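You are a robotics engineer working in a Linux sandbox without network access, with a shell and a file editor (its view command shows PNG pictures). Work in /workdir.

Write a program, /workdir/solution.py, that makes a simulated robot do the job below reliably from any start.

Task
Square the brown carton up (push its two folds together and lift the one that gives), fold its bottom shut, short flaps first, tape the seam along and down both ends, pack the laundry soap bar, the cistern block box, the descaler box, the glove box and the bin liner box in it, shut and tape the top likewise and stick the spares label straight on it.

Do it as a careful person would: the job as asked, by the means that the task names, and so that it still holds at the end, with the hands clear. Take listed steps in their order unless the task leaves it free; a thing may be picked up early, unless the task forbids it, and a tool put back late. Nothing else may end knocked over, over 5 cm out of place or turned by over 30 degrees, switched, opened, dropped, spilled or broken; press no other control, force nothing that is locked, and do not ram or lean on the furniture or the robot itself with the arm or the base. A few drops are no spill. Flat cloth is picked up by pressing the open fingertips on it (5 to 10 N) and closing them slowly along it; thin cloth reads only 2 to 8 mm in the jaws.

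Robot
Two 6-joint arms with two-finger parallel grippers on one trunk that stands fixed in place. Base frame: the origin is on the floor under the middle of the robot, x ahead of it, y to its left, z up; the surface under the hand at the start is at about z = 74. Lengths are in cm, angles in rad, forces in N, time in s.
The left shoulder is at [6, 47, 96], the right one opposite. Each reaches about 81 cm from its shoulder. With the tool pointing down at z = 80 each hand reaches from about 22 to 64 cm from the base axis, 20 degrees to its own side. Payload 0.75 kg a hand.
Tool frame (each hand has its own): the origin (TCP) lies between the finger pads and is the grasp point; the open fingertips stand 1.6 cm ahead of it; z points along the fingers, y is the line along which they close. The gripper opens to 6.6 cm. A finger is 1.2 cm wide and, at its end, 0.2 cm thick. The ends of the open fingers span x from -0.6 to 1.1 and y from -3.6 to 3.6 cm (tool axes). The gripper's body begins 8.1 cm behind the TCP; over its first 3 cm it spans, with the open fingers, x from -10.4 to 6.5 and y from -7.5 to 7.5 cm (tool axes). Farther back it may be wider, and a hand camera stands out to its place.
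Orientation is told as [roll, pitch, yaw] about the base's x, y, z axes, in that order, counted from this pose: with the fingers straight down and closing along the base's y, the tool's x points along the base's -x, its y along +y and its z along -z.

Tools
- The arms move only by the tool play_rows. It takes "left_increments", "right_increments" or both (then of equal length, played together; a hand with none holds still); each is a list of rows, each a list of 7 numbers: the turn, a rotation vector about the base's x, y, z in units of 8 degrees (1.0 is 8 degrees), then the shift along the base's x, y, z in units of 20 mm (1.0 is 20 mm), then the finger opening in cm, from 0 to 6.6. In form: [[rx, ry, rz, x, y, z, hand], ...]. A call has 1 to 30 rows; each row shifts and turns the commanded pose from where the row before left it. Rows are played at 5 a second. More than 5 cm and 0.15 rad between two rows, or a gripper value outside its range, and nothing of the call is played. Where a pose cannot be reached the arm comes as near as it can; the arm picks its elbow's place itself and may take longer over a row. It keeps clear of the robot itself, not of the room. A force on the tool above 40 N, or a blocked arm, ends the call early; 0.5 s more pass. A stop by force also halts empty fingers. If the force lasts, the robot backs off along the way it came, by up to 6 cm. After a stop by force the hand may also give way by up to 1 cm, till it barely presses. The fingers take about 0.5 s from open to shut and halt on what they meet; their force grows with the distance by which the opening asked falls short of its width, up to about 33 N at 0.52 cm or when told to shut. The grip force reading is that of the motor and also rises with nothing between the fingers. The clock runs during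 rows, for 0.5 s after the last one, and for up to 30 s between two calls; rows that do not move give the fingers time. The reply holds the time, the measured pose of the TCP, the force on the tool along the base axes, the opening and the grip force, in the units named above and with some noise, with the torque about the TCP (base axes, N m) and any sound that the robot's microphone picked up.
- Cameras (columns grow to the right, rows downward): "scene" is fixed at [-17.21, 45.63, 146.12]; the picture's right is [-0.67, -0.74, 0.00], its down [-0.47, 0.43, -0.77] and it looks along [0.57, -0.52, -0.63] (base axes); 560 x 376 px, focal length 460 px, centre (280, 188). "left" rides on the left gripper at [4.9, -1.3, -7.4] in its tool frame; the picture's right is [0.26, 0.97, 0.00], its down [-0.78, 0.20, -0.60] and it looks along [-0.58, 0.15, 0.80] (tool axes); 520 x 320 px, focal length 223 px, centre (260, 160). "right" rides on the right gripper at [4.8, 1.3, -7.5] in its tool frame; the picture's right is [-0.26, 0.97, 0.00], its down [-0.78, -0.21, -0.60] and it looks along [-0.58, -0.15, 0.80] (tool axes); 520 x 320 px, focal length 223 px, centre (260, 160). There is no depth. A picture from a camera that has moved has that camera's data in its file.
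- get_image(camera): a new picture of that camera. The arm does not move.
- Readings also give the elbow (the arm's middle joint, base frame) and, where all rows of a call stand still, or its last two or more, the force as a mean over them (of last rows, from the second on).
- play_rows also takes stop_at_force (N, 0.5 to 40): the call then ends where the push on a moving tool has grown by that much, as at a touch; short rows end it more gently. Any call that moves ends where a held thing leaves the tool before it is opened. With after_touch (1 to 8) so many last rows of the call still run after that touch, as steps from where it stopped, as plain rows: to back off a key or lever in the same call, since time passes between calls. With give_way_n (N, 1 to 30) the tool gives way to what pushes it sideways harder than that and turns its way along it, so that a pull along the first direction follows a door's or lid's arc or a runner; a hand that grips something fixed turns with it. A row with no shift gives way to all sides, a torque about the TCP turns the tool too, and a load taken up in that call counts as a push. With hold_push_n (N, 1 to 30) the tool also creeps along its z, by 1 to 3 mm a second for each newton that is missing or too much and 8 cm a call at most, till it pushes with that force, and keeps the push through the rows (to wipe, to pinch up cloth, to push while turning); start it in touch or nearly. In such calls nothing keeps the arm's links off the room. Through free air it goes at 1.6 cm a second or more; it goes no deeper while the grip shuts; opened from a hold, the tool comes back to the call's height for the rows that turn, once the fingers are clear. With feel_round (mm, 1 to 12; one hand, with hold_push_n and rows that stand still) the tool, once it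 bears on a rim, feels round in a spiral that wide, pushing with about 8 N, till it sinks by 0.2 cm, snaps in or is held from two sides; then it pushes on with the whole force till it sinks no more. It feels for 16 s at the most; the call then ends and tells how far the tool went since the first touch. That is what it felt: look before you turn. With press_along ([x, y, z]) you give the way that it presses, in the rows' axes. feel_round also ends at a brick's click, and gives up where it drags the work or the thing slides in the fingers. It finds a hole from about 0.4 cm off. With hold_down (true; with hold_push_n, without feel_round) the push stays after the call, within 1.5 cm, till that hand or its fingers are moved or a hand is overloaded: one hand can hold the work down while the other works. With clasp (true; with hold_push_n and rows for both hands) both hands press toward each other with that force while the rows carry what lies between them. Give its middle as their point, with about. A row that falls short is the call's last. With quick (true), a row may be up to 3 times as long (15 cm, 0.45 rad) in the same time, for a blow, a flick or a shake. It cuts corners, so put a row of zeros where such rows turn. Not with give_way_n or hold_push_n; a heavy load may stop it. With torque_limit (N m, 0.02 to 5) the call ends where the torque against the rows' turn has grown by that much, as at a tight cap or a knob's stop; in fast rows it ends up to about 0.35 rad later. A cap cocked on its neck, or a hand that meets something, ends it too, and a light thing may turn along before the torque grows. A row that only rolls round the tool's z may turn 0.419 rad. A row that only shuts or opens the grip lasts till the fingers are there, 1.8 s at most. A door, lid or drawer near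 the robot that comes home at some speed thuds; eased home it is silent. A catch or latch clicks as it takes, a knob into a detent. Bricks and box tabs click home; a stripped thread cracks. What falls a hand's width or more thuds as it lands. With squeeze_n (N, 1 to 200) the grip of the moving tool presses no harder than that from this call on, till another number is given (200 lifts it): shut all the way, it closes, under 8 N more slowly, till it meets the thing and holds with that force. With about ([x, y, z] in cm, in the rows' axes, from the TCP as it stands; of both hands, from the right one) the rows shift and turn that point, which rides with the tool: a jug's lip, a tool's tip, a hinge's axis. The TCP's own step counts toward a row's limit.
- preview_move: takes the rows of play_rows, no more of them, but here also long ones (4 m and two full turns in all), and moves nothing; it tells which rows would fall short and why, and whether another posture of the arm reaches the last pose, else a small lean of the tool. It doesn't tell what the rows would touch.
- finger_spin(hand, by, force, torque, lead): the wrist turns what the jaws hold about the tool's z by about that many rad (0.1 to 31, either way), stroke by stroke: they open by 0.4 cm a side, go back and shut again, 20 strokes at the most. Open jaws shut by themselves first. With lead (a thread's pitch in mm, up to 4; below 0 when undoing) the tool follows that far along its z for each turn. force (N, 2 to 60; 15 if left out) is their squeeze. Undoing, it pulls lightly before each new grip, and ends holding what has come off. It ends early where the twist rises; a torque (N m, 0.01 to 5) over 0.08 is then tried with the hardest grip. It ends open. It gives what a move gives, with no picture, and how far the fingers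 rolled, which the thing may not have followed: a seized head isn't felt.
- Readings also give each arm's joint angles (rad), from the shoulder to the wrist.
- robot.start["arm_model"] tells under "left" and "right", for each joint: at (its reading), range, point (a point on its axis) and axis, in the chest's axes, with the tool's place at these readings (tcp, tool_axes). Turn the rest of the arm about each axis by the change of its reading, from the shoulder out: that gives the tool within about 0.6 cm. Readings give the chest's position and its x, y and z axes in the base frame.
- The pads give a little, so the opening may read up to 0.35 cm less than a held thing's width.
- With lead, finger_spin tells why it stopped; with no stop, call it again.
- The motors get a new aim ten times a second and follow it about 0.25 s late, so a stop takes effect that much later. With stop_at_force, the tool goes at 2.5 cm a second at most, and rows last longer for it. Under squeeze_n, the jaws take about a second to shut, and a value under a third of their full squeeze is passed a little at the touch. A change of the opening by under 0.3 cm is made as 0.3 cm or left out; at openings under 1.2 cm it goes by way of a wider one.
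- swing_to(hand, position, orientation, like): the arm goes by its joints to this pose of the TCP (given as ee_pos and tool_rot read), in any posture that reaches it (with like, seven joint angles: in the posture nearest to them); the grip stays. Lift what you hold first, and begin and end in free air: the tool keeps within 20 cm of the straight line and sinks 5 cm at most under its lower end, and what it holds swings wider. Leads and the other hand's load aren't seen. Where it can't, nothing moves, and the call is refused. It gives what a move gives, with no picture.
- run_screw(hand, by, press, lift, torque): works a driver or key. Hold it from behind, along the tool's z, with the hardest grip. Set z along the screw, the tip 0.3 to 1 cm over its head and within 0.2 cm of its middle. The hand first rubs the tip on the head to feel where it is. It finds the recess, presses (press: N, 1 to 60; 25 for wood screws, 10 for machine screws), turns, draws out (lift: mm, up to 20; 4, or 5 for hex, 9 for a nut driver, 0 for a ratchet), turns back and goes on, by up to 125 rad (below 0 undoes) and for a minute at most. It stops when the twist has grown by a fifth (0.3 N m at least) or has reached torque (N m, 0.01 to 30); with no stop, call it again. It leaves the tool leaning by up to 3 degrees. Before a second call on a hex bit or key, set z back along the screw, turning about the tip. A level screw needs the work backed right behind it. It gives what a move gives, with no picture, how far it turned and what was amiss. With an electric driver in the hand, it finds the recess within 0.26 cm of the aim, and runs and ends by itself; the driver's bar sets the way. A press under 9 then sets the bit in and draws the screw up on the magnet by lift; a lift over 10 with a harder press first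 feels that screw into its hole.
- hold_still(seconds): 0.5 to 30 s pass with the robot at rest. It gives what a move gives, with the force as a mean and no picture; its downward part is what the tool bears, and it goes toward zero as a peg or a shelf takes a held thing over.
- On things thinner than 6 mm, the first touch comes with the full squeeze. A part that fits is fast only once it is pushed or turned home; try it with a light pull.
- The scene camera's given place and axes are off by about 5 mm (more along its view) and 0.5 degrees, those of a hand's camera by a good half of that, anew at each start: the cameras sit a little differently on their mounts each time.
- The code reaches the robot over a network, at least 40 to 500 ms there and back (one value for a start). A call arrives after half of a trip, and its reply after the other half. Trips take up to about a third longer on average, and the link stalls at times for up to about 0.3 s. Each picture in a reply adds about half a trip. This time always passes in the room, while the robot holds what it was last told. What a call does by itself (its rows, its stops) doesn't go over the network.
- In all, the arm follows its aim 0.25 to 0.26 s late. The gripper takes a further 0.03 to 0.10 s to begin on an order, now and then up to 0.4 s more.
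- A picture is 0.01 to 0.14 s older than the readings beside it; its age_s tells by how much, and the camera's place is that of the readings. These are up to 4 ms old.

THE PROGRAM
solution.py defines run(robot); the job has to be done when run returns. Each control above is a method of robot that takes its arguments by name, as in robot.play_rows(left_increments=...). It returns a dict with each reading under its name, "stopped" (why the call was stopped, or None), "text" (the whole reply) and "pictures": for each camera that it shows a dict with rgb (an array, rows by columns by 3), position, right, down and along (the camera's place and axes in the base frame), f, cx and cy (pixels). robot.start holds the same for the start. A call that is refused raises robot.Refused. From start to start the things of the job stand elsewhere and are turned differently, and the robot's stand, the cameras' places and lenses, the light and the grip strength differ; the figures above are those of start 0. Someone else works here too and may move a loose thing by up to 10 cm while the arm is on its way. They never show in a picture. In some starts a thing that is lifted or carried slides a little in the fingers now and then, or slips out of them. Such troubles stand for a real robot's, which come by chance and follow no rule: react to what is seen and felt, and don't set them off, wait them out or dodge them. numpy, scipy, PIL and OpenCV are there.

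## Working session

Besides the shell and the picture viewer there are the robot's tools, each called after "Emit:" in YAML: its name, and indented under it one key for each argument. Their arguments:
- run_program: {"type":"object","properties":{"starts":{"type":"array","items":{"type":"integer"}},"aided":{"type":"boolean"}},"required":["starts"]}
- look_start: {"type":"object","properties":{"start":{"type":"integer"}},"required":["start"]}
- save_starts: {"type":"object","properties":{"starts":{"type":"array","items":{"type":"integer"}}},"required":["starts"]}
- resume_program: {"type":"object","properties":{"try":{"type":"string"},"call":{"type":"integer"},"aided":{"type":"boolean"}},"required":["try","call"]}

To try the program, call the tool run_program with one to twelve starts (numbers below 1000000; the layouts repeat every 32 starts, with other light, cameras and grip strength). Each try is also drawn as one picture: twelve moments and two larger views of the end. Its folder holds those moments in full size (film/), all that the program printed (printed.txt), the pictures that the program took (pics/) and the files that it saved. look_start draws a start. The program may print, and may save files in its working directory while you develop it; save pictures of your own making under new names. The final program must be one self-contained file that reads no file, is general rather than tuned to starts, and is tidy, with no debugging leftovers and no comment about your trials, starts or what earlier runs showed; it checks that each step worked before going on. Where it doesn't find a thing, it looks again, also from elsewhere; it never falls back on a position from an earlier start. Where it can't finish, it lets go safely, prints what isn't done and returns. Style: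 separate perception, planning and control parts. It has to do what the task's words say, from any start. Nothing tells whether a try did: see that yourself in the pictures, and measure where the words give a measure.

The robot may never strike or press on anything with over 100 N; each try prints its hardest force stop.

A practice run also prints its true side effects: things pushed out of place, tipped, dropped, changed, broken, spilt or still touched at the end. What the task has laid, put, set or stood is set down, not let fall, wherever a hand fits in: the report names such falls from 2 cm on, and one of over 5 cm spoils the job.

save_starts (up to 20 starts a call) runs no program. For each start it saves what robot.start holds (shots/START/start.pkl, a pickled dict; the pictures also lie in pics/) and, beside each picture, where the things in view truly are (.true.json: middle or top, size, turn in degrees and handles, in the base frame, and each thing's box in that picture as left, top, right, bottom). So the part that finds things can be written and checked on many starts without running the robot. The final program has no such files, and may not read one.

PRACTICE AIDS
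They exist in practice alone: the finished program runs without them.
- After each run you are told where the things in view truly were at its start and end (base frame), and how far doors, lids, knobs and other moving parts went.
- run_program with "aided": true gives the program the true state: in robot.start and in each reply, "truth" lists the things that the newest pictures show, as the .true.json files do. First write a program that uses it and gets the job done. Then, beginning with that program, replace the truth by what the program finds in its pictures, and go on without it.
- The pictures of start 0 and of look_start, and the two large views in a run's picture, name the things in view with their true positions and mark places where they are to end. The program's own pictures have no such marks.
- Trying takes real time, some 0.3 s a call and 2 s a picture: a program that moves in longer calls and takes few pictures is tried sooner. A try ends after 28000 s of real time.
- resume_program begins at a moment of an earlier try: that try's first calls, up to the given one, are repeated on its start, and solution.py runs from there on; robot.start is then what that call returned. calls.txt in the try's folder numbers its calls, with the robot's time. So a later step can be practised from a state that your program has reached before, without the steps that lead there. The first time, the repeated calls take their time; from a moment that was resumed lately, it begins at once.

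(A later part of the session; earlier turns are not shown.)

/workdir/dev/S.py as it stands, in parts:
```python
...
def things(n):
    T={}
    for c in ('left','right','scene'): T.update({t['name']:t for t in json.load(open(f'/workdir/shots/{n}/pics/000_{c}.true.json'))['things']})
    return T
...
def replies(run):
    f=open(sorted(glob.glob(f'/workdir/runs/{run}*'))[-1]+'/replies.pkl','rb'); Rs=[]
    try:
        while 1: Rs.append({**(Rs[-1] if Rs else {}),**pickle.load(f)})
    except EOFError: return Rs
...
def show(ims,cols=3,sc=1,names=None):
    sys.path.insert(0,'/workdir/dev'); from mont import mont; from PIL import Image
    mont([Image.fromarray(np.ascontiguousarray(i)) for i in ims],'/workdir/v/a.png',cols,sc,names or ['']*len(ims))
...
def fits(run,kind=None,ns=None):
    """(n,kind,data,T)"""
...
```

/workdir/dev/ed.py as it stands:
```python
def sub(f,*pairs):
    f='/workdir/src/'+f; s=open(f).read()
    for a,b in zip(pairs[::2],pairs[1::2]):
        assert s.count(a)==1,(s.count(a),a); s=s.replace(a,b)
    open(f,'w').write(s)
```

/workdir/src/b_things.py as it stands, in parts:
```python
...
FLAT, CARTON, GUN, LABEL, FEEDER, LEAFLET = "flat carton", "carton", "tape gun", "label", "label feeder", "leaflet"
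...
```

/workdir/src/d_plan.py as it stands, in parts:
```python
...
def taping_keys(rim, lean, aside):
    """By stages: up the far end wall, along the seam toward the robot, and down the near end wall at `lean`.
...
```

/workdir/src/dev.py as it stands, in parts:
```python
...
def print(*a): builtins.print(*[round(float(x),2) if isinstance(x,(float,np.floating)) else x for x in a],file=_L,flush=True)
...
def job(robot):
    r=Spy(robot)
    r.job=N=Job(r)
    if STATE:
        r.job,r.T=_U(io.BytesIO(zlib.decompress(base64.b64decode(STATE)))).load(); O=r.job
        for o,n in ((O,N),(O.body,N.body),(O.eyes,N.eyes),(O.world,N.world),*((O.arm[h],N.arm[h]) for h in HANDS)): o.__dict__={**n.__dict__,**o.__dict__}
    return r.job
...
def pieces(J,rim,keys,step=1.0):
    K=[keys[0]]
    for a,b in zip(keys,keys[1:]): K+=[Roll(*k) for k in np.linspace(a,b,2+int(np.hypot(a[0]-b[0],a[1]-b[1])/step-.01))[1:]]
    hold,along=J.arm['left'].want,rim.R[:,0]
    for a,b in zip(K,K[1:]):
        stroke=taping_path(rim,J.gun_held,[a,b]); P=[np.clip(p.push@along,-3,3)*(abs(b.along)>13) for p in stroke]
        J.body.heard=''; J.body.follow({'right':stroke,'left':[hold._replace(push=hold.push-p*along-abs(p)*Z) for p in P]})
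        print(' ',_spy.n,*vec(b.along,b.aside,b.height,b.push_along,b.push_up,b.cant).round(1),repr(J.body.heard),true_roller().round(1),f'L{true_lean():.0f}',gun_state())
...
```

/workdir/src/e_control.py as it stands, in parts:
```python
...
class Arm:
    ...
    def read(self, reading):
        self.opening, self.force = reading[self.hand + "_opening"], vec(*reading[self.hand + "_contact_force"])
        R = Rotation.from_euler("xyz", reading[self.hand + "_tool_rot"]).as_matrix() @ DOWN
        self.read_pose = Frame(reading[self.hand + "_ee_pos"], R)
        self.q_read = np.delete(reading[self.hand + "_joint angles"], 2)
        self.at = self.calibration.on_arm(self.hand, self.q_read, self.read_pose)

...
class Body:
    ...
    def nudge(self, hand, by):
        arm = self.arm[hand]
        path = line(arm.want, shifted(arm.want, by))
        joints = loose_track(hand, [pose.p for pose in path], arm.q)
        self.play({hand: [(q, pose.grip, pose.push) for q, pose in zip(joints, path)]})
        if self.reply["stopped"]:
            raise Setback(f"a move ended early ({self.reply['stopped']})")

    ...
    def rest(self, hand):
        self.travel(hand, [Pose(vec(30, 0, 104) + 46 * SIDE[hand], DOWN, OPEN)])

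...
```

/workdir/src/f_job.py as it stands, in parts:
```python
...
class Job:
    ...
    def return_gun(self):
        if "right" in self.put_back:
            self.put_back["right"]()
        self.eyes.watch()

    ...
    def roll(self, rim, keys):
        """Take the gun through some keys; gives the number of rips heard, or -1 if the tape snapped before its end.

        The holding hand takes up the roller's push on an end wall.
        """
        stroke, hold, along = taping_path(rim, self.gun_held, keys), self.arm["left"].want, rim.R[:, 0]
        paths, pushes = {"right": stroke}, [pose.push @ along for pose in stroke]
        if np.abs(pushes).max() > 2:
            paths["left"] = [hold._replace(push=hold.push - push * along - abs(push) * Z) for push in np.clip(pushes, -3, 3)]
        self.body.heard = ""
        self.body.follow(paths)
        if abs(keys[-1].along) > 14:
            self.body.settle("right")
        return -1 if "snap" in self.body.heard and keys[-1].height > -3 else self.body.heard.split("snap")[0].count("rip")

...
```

```bash
cd /workdir && cat dev/tails.py; dev/b 158_start101 631 <<'E'
def run(robot):
    J=job(robot); lean=66
    rim=J.world.things[CARTON].rim; K=taping_keys(rim,lean,{})
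    pieces(J,rim,K['near end'],0.4); J.roll(rim,K['cut']); J.body.nudge("left", 7 * Z + 3 * Y); J.body.rest('left'); J.return_gun()
E
```

```text
exec(open('/workdir/dev/S.py').read())
ims=[];N=[]
for d in sum((sorted(glob.glob(f'runs/{a}*')) for a in sys.argv[1:]),[]):
    run=d[5:]; R=replies(run); L=open(d+'/log.txt').read().split('\n')
    for n,k,(V,c,*_),T in fits(run,'tails'):
        rs=[l.split() for l in L if l.startswith('   r') and int(l.split()[1])<n][-6:]; row=[]
        for end in (1,-1):
            v=max(V,key=lambda v:end*v.p[0]) if V else None
            row.append(rectify(v,c.rim.out((end*12.35,-5*end,1.2)),end*c.R[:,1],-Z,10,11,10) if v and end*c.into(v.p)[0]>13 else np.zeros((110,100,3),np.uint8))
        ims.append(np.hstack(row)); N.append(f"{d.split('start')[1]} {' '.join(r[3] for r in rs[:5])} g{np.percentile([r['right_grip_force'] for r in R if r['right_grip_force']>18],50):.0f}")
show(ims,min(6,len(ims)),1.2,N)
```

Emit:
resume_program:
  try: "158_start101"
  call: 631
  aided: true

```text
start 101: the program ran to its end; ended at 1758 s after 50 calls; force stops 0; side effects: none; picture: runs/159_start101/film.png
truly, at the start (base frame, cm): brown carton middle [39.0, 8.6, 74.2], turned -94.0 degrees; laundry soap bar middle [37.9, 29.2, 75.7], turned -54.0 degrees; brown carton inside top [34.3, 8.9, 82.8], turned -94.0 degrees; cistern block box middle [34.4, 43.8, 75.5], turned 100.0 degrees; descaler box middle [51.8, 50.2, 75.8], turned -159.0 degrees; glove box middle [36.4, -30.1, 75.9], turned -22.0 degrees; bin liner box middle [50.3, -24.5, 76.0], turned 33.0 degrees; spares label middle [54.0, 34.2, 81.5], turned -86.0 degrees; label feeder middle [56.6, 34.4, 77.7], turned -86.0 degrees; brown carton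 back bottom flap middle [28.3, -7.7, 75.2], turned to 0.0 degrees (shut 90.0, open 0.0); brown carton back wall middle [37.9, -8.4, 75.2], turned to 178.0 degrees (shut 90.0, open 0.0); brown carton front bottom flap middle [29.4, 9.2, 74.2], turned to 0.0 degrees (shut 90.0, open 0.0); brown carton left bottom flap middle [30.0, 12.7, 74.9], turned to 0.0 degrees (shut 90.0, open 0.0); brown carton left wall middle [39.2, 12.1, 74.9], turned to 2.0 degrees (shut 90.0, open 0.0); brown carton back top flap middle [47.5, -9.0, 75.2], turned to 0.0 degrees (shut 90.0, open 0.0); brown carton left top flap middle [48.5, 11.5, 74.9], turned to 0.0 degrees (shut 90.0, open 0.0)
truly, at the end (base frame, cm): brown carton middle [40.2, 1.8, 79.5], turned -1.0 degrees; spares label middle [54.0, 34.2, 81.5], turned -86.0 degrees; brown carton left wall middle [28.2, -6.7, 79.5], turned to 87.7 degrees (shut 90.0, open 0.0); brown carton left top flap middle [32.6, -6.6, 84.4], turned to 89.8 degrees (shut 90.0, open 0.0); brown carton back top flap middle [40.7, -11.2, 84.8], turned to 90.0 degrees (shut 90.0, open 0.0); brown carton front top flap middle [40.1, -2.5, 84.8], turned to 89.6 degrees (shut 90.0, open 0.0); brown carton back wall middle [40.7, -15.5, 79.5], turned to 92.3 degrees (shut 90.0, open 0.0); label feeder middle [56.6, 34.4, 77.7], turned -86.0 degrees
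truly, parts that move: brown carton back bottom flap turns from 90 (shut) to 0 (open) degrees: 0 at the start, 0 to 0 on the way, 0 at the end; brown carton back wall turns from 90 (shut) to 0 (open) degrees: 178 at the start, 92.3 to 178 on the way, 92.3 at the end; brown carton front bottom flap turns from 90 (shut) to 0 (open) degrees: 0 at the start, 0 to 0 on the way, 0 at the end; brown carton left bottom flap turns from 90 (shut) to 0 (open) degrees: 0 at the start, 0 to 0 on the way, 0 at the end; brown carton left wall turns from 90 (shut) to 0 (open) degrees: 2 at the start, 2 to 87.7 on the way, 87.7 at the end; brown carton back top flap turns from 90 (shut) to 0 (open) degrees: 0 at the start, 0 to 90.2 on the way, 90 at the end; brown carton left top flap turns from 90 (shut) to 0 (open) degrees: 0 at the start, 0 to 89.8 on the way, 89.8 at the end; brown carton front top flap turns from 90 (shut) to 0 (open) degrees: 89.5 at the start, 89.5 to 89.6 on the way, 89.6 at the end
```

```bash
cd /workdir && dev/l 300; python3 dev/tails.py 159_start101
```

```text
/workdir/runs/159_start101 681 1757.4 s get_image
  632 -13.9 0.0 -0.4 0.0 -0.2 0.0 '' [-14.2   0.3  -0.8] L64 h[-4.  -0.1 -1.9] sw-3 pry0.5 o2.18 F[-0. -6. -2.]
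  633 -13.5 0.0 -0.4 0.0 -0.5 0.0 '' [-13.9   0.   -1.1] L64 h[-4.  -0.1 -1.9] sw-2 pry0.7 o2.18 F[-1. -5.  1.]
  634 -13.5 0.3 -0.4 3.0 -0.5 0.0 '' [-13.9   0.1  -1.6] L62 h[-4.  -0.3 -1.9] sw-2 pry3.1 o2.24 F[-2. -5. -2.]
  635 -13.5 0.4 -0.6 3.6 -0.5 3.3 '' [-13.7  -0.3  -2.1] L61 h[-3.9 -0.6 -1.9] sw-2 pry7.2 o2.34 F[-3. -5. -1.]
  636 -13.5 0.5 -0.9 4.3 -0.5 6.6 '' [-13.7  -0.3  -2.3] L61 h[-3.9 -0.9 -1.8] sw-1 pry10.1 o2.42 F[-4. -5.  1.]
  637 -13.5 0.5 -1.3 4.3 -0.6 7.1 '' [-13.8  -0.4  -2.9] L60 h[-3.8 -0.9 -1.8] sw-1 pry10.9 o2.44 F[-5. -5.  1.]
  638 -13.5 0.5 -1.6 4.3 -0.6 7.6 '' [-13.8  -0.6  -3.4] L60 h[-3.9 -1.  -1.7] sw-0 pry11.9 o2.47 F[-3. -4.  0.]
  639 -13.5 0.6 -2.0 4.3 -0.7 8.1 '' [-13.7  -0.6  -3.6] L60 h[-3.9 -1.  -1.7] sw-0 pry11.9 o2.47 F[-5. -5.  2.]
  640 -13.5 0.6 -2.4 4.3 -0.7 8.6 'rip' [-13.7  -0.6  -3.8] L61 h[-3.9 -1.  -1.7] sw0 pry11.6 o2.47 F[-4. -5.  1.]
  641 -13.5 0.6 -2.7 4.3 -0.8 9.0 '' [-13.7  -0.9  -4.4] L60 h[-3.9 -1.1 -1.7] sw1 pry12.5 o2.5 F[-4. -5.  2.]
  642 -13.5 0.6 -3.1 4.3 -0.8 9.5 '' [-13.7  -0.8  -4.9] L60 h[-3.9 -1.  -1.6] sw0 pry12.6 o2.5 F[-4. -6.  1.]
  643 -13.5 0.7 -3.5 4.3 -0.9 10.0 '' [-13.8  -0.8  -5.1] L61 h[-3.9 -1.1 -1.6] sw1 pry13.1 o2.52 F[-6. -6.  2.]
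  644 -13.5 0.7 -3.8 4.3 -0.9 10.5 '' [-13.6  -0.8  -5.3] L61 h[-3.9 -1.1 -1.6] sw1 pry12.6 o2.52 F[-3. -5.  2.]
  645 -13.5 0.7 -4.2 4.3 -1.0 11.0 'snap, rip' [-13.8  -0.8  -5.9] L61 h[-3.8 -1.2 -1.6] sw1 pry13.7 o2.52 F[-3. -5.  2.]
  646 -13.5 0.3 -3.9 0.0 0.0 11.0 '' [-14.1  -0.6  -4.9] L63 h[-3.8 -1.1 -1.6] sw1 pry13.3 o2.52 F[-1.  5. -9.]
   r 649 -18 -1 snap [-16.2  -0.3  12.1] [-18.6  -1.    8.3] 0.3
653 lay_gun
   h 661 (([1.1, 0. , 0.5]), -1)
   c 676 5 (39.8 -6.7 -2) sh3 [90 90 88 86] e[-0.7  0.1 -0. ] y-1.0 B bt90 ft90 lt90 rt90 lw88
```

View /workdir/v/a.png

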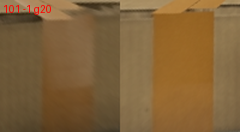

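```bash
cd /workdir && dev/b 158_start101 631 <<'E'
def run(robot):
    J=job(robot); lean=66
    rim=J.world.things[CARTON].rim; K=taping_keys(rim,lean,{})
    J.roll(rim,K['near end']); print(J.body.heard); J.roll(rim,K['cut']); J.body.nudge("left", 7 * Z + 3 * Y); J.body.rest('left'); J.return_gun()
E
grep -h "heard" <(python3 - <<'E'
exec(open('/workdir/dev/S.py').read())
for run,ns in (('151_start101',(632,654,683,751,773,802)),('148_start81',(691,)),('145_start68',(672,))):
    R=replies(run)
    for n in ns: print(run,n,'heard',R[n]['heard'],R[n]['right_opening'])
E
)
```

```text
151_start101 632 heard snap, rip, snap, rip 2.52
151_start101 654 heard rip, rip, rip, rip 2.55
151_start101 683 heard rip, rip, rip, rip 2.52
151_start101 751 heard snap, rip, snap, rip 2.55
151_start101 773 heard snap, rip 2.6
151_start101 802 heard rip, rip, rip, rip 2.57
148_start81 691 heard snap, rip, snap, rip 2.56
145_start68 672 heard snap, rip, rip, rip 2.37
```

Emit:
resume_program:
  try: "158_start101"
  call: 631
  aided: true

```text
start 101: the program ran to its end; ended at 1695 s after 17 calls; force stops 0; side effects: sp gun is still touched; picture: runs/160_start101/film.png
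truly, at the start (base frame, cm): brown carton middle [39.0, 8.6, 74.2], turned -94.0 degrees; laundry soap bar middle [37.9, 29.2, 75.7], turned -54.0 degrees; brown carton inside top [34.3, 8.9, 82.8], turned -94.0 degrees; cistern block box middle [34.4, 43.8, 75.5], turned 100.0 degrees; descaler box middle [51.8, 50.2, 75.8], turned -159.0 degrees; glove box middle [36.4, -30.1, 75.9], turned -22.0 degrees; bin liner box middle [50.3, -24.5, 76.0], turned 33.0 degrees; spares label middle [54.0, 34.2, 81.5], turned -86.0 degrees; label feeder middle [56.6, 34.4, 77.7], turned -86.0 degrees; brown carton back bottom flap middle [28.3, -7.7, 75.2], turned to 0.0 degrees (shut 90.0, open 0.0); brown carton back wall middle [37.9, -8.4, 75.2], turned to 178.0 degrees (shut 90.0, open 0.0); brown carton front bottom flap middle [29.4, 9.2, 74.2], turned to 0.0 degrees (shut 90.0, open 0.0); brown carton left bottom flap middle [30.0, 12.7, 74.9], turned to 0.0 degrees (shut 90.0, open 0.0); brown carton left wall middle [39.2, 12.1, 74.9], turned to 2.0 degrees (shut 90.0, open 0.0); brown carton back top flap middle [47.5, -9.0, 75.2], turned to 0.0 degrees (shut 90.0, open 0.0); brown carton left top flap middle [48.5, 11.5, 74.9], turned to 0.0 degrees (shut 90.0, open 0.0)
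truly, at the end (base frame, cm): brown carton middle [40.2, 1.8, 79.5], turned -1.0 degrees; spares label middle [54.0, 34.2, 81.5], turned -86.0 degrees; red tape gun middle [21.9, -55.0, 75.4], turned -139.0 degrees; label feeder middle [56.6, 34.4, 77.7], turned -86.0 degrees; brown carton back top flap middle [40.7, -11.2, 84.8], turned to 90.1 degrees (shut 90.0, open 0.0)
truly, parts that move: brown carton back bottom flap turns from 90 (shut) to 0 (open) degrees: 0 at the start, 0 to 0 on the way, 0 at the end; brown carton back wall turns from 90 (shut) to 0 (open) degrees: 178 at the start, 178 to 178 on the way, 178 at the end; brown carton front bottom flap turns from 90 (shut) to 0 (open) degrees: 0 at the start, 0 to 0 on the way, 0 at the end; brown carton left bottom flap turns from 90 (shut) to 0 (open) degrees: 0 at the start, 0 to 0 on the way, 0 at the end; brown carton left wall turns from 90 (shut) to 0 (open) degrees: 2 at the start, 2 to 87.7 on the way, 87.7 at the end; brown carton back top flap turns from 90 (shut) to 0 (open) degrees: 0 at the start, 0 to 90.1 on the way, 90.1 at the end; brown carton left top flap turns from 90 (shut) to 0 (open) degrees: 0 at the start, 0 to 0 on the way, 0 at the end; brown carton front top flap turns from 90 (shut) to 0 (open) degrees: 89.5 at the start, 89.5 to 89.5 on the way, 89.5 at the end
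```

```bash
cd /workdir && dev/l 300; cat > /tmp/a.py <<'E'
exec(open('/workdir/dev/S.py').read())
ims=[]
for run in ('159_start101','160_start101'):
    for n,k,(V,c,*_),T in fits(run,'tails'):
        v=min(V,key=lambda v:v.p[0]); ims+=[v.rgb[::-1,::-1]]
show(ims,2,1.2)
E
python3 /tmp/a.py
```

```text
/workdir/runs/160_start101 648 1695.2 s play_rows
   r 632 -13.5 1 snap [-11.6   0.   -1.1] [-14.1  -0.5  -5.1] 0.4
rip, snap, rip
   r 635 -18 -1 snap [-16.2  -0.2  12.4] [-18.8  -0.7   8.4] 0.3
639 lay_gun
   h 647 (([1.1, 0. , 0.4]), -1)
  ! 648 ['stopped in row 3 (right hand): the held thing left the tool; the commanded pose is now the measured one']
EXC Setback('a move ended early (stopped in row 3 (right hand): the held thing left the tool; the commanded pose is now the measured one)') [('run', 2642), ('g', 2552), ('return_gun', 2343), ('g', 2552), ('lay_gun', 2353), ('lower_gun', 2358), ('move', 1767), ('follow', 1758)]
```

View /workdir/v/a.png

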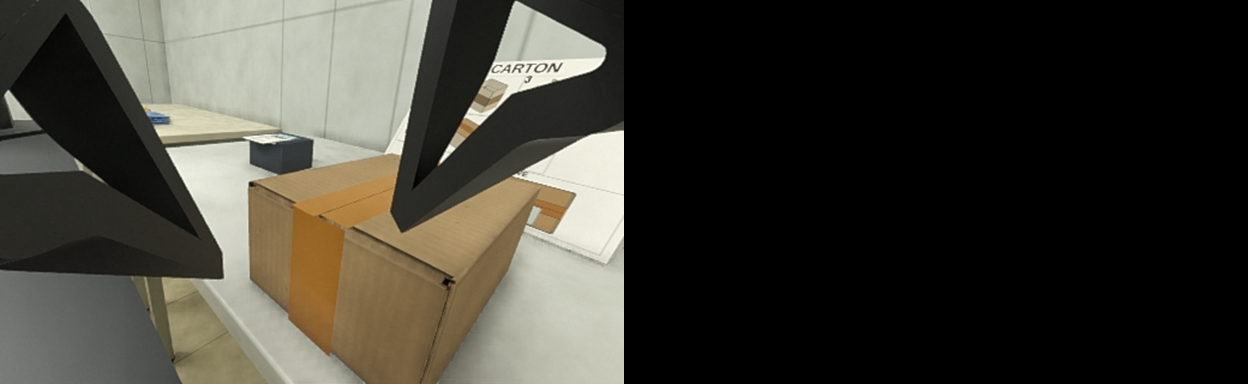

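```bash
cd /workdir && PYTHONPATH=dev python3 - <<'E'
from ed import sub
sub('f_job.py','self.body.heard.split("snap")[0].count("rip")','self.body.heard.count("rip")')
E
dev/all
```

```text
(no output)
```

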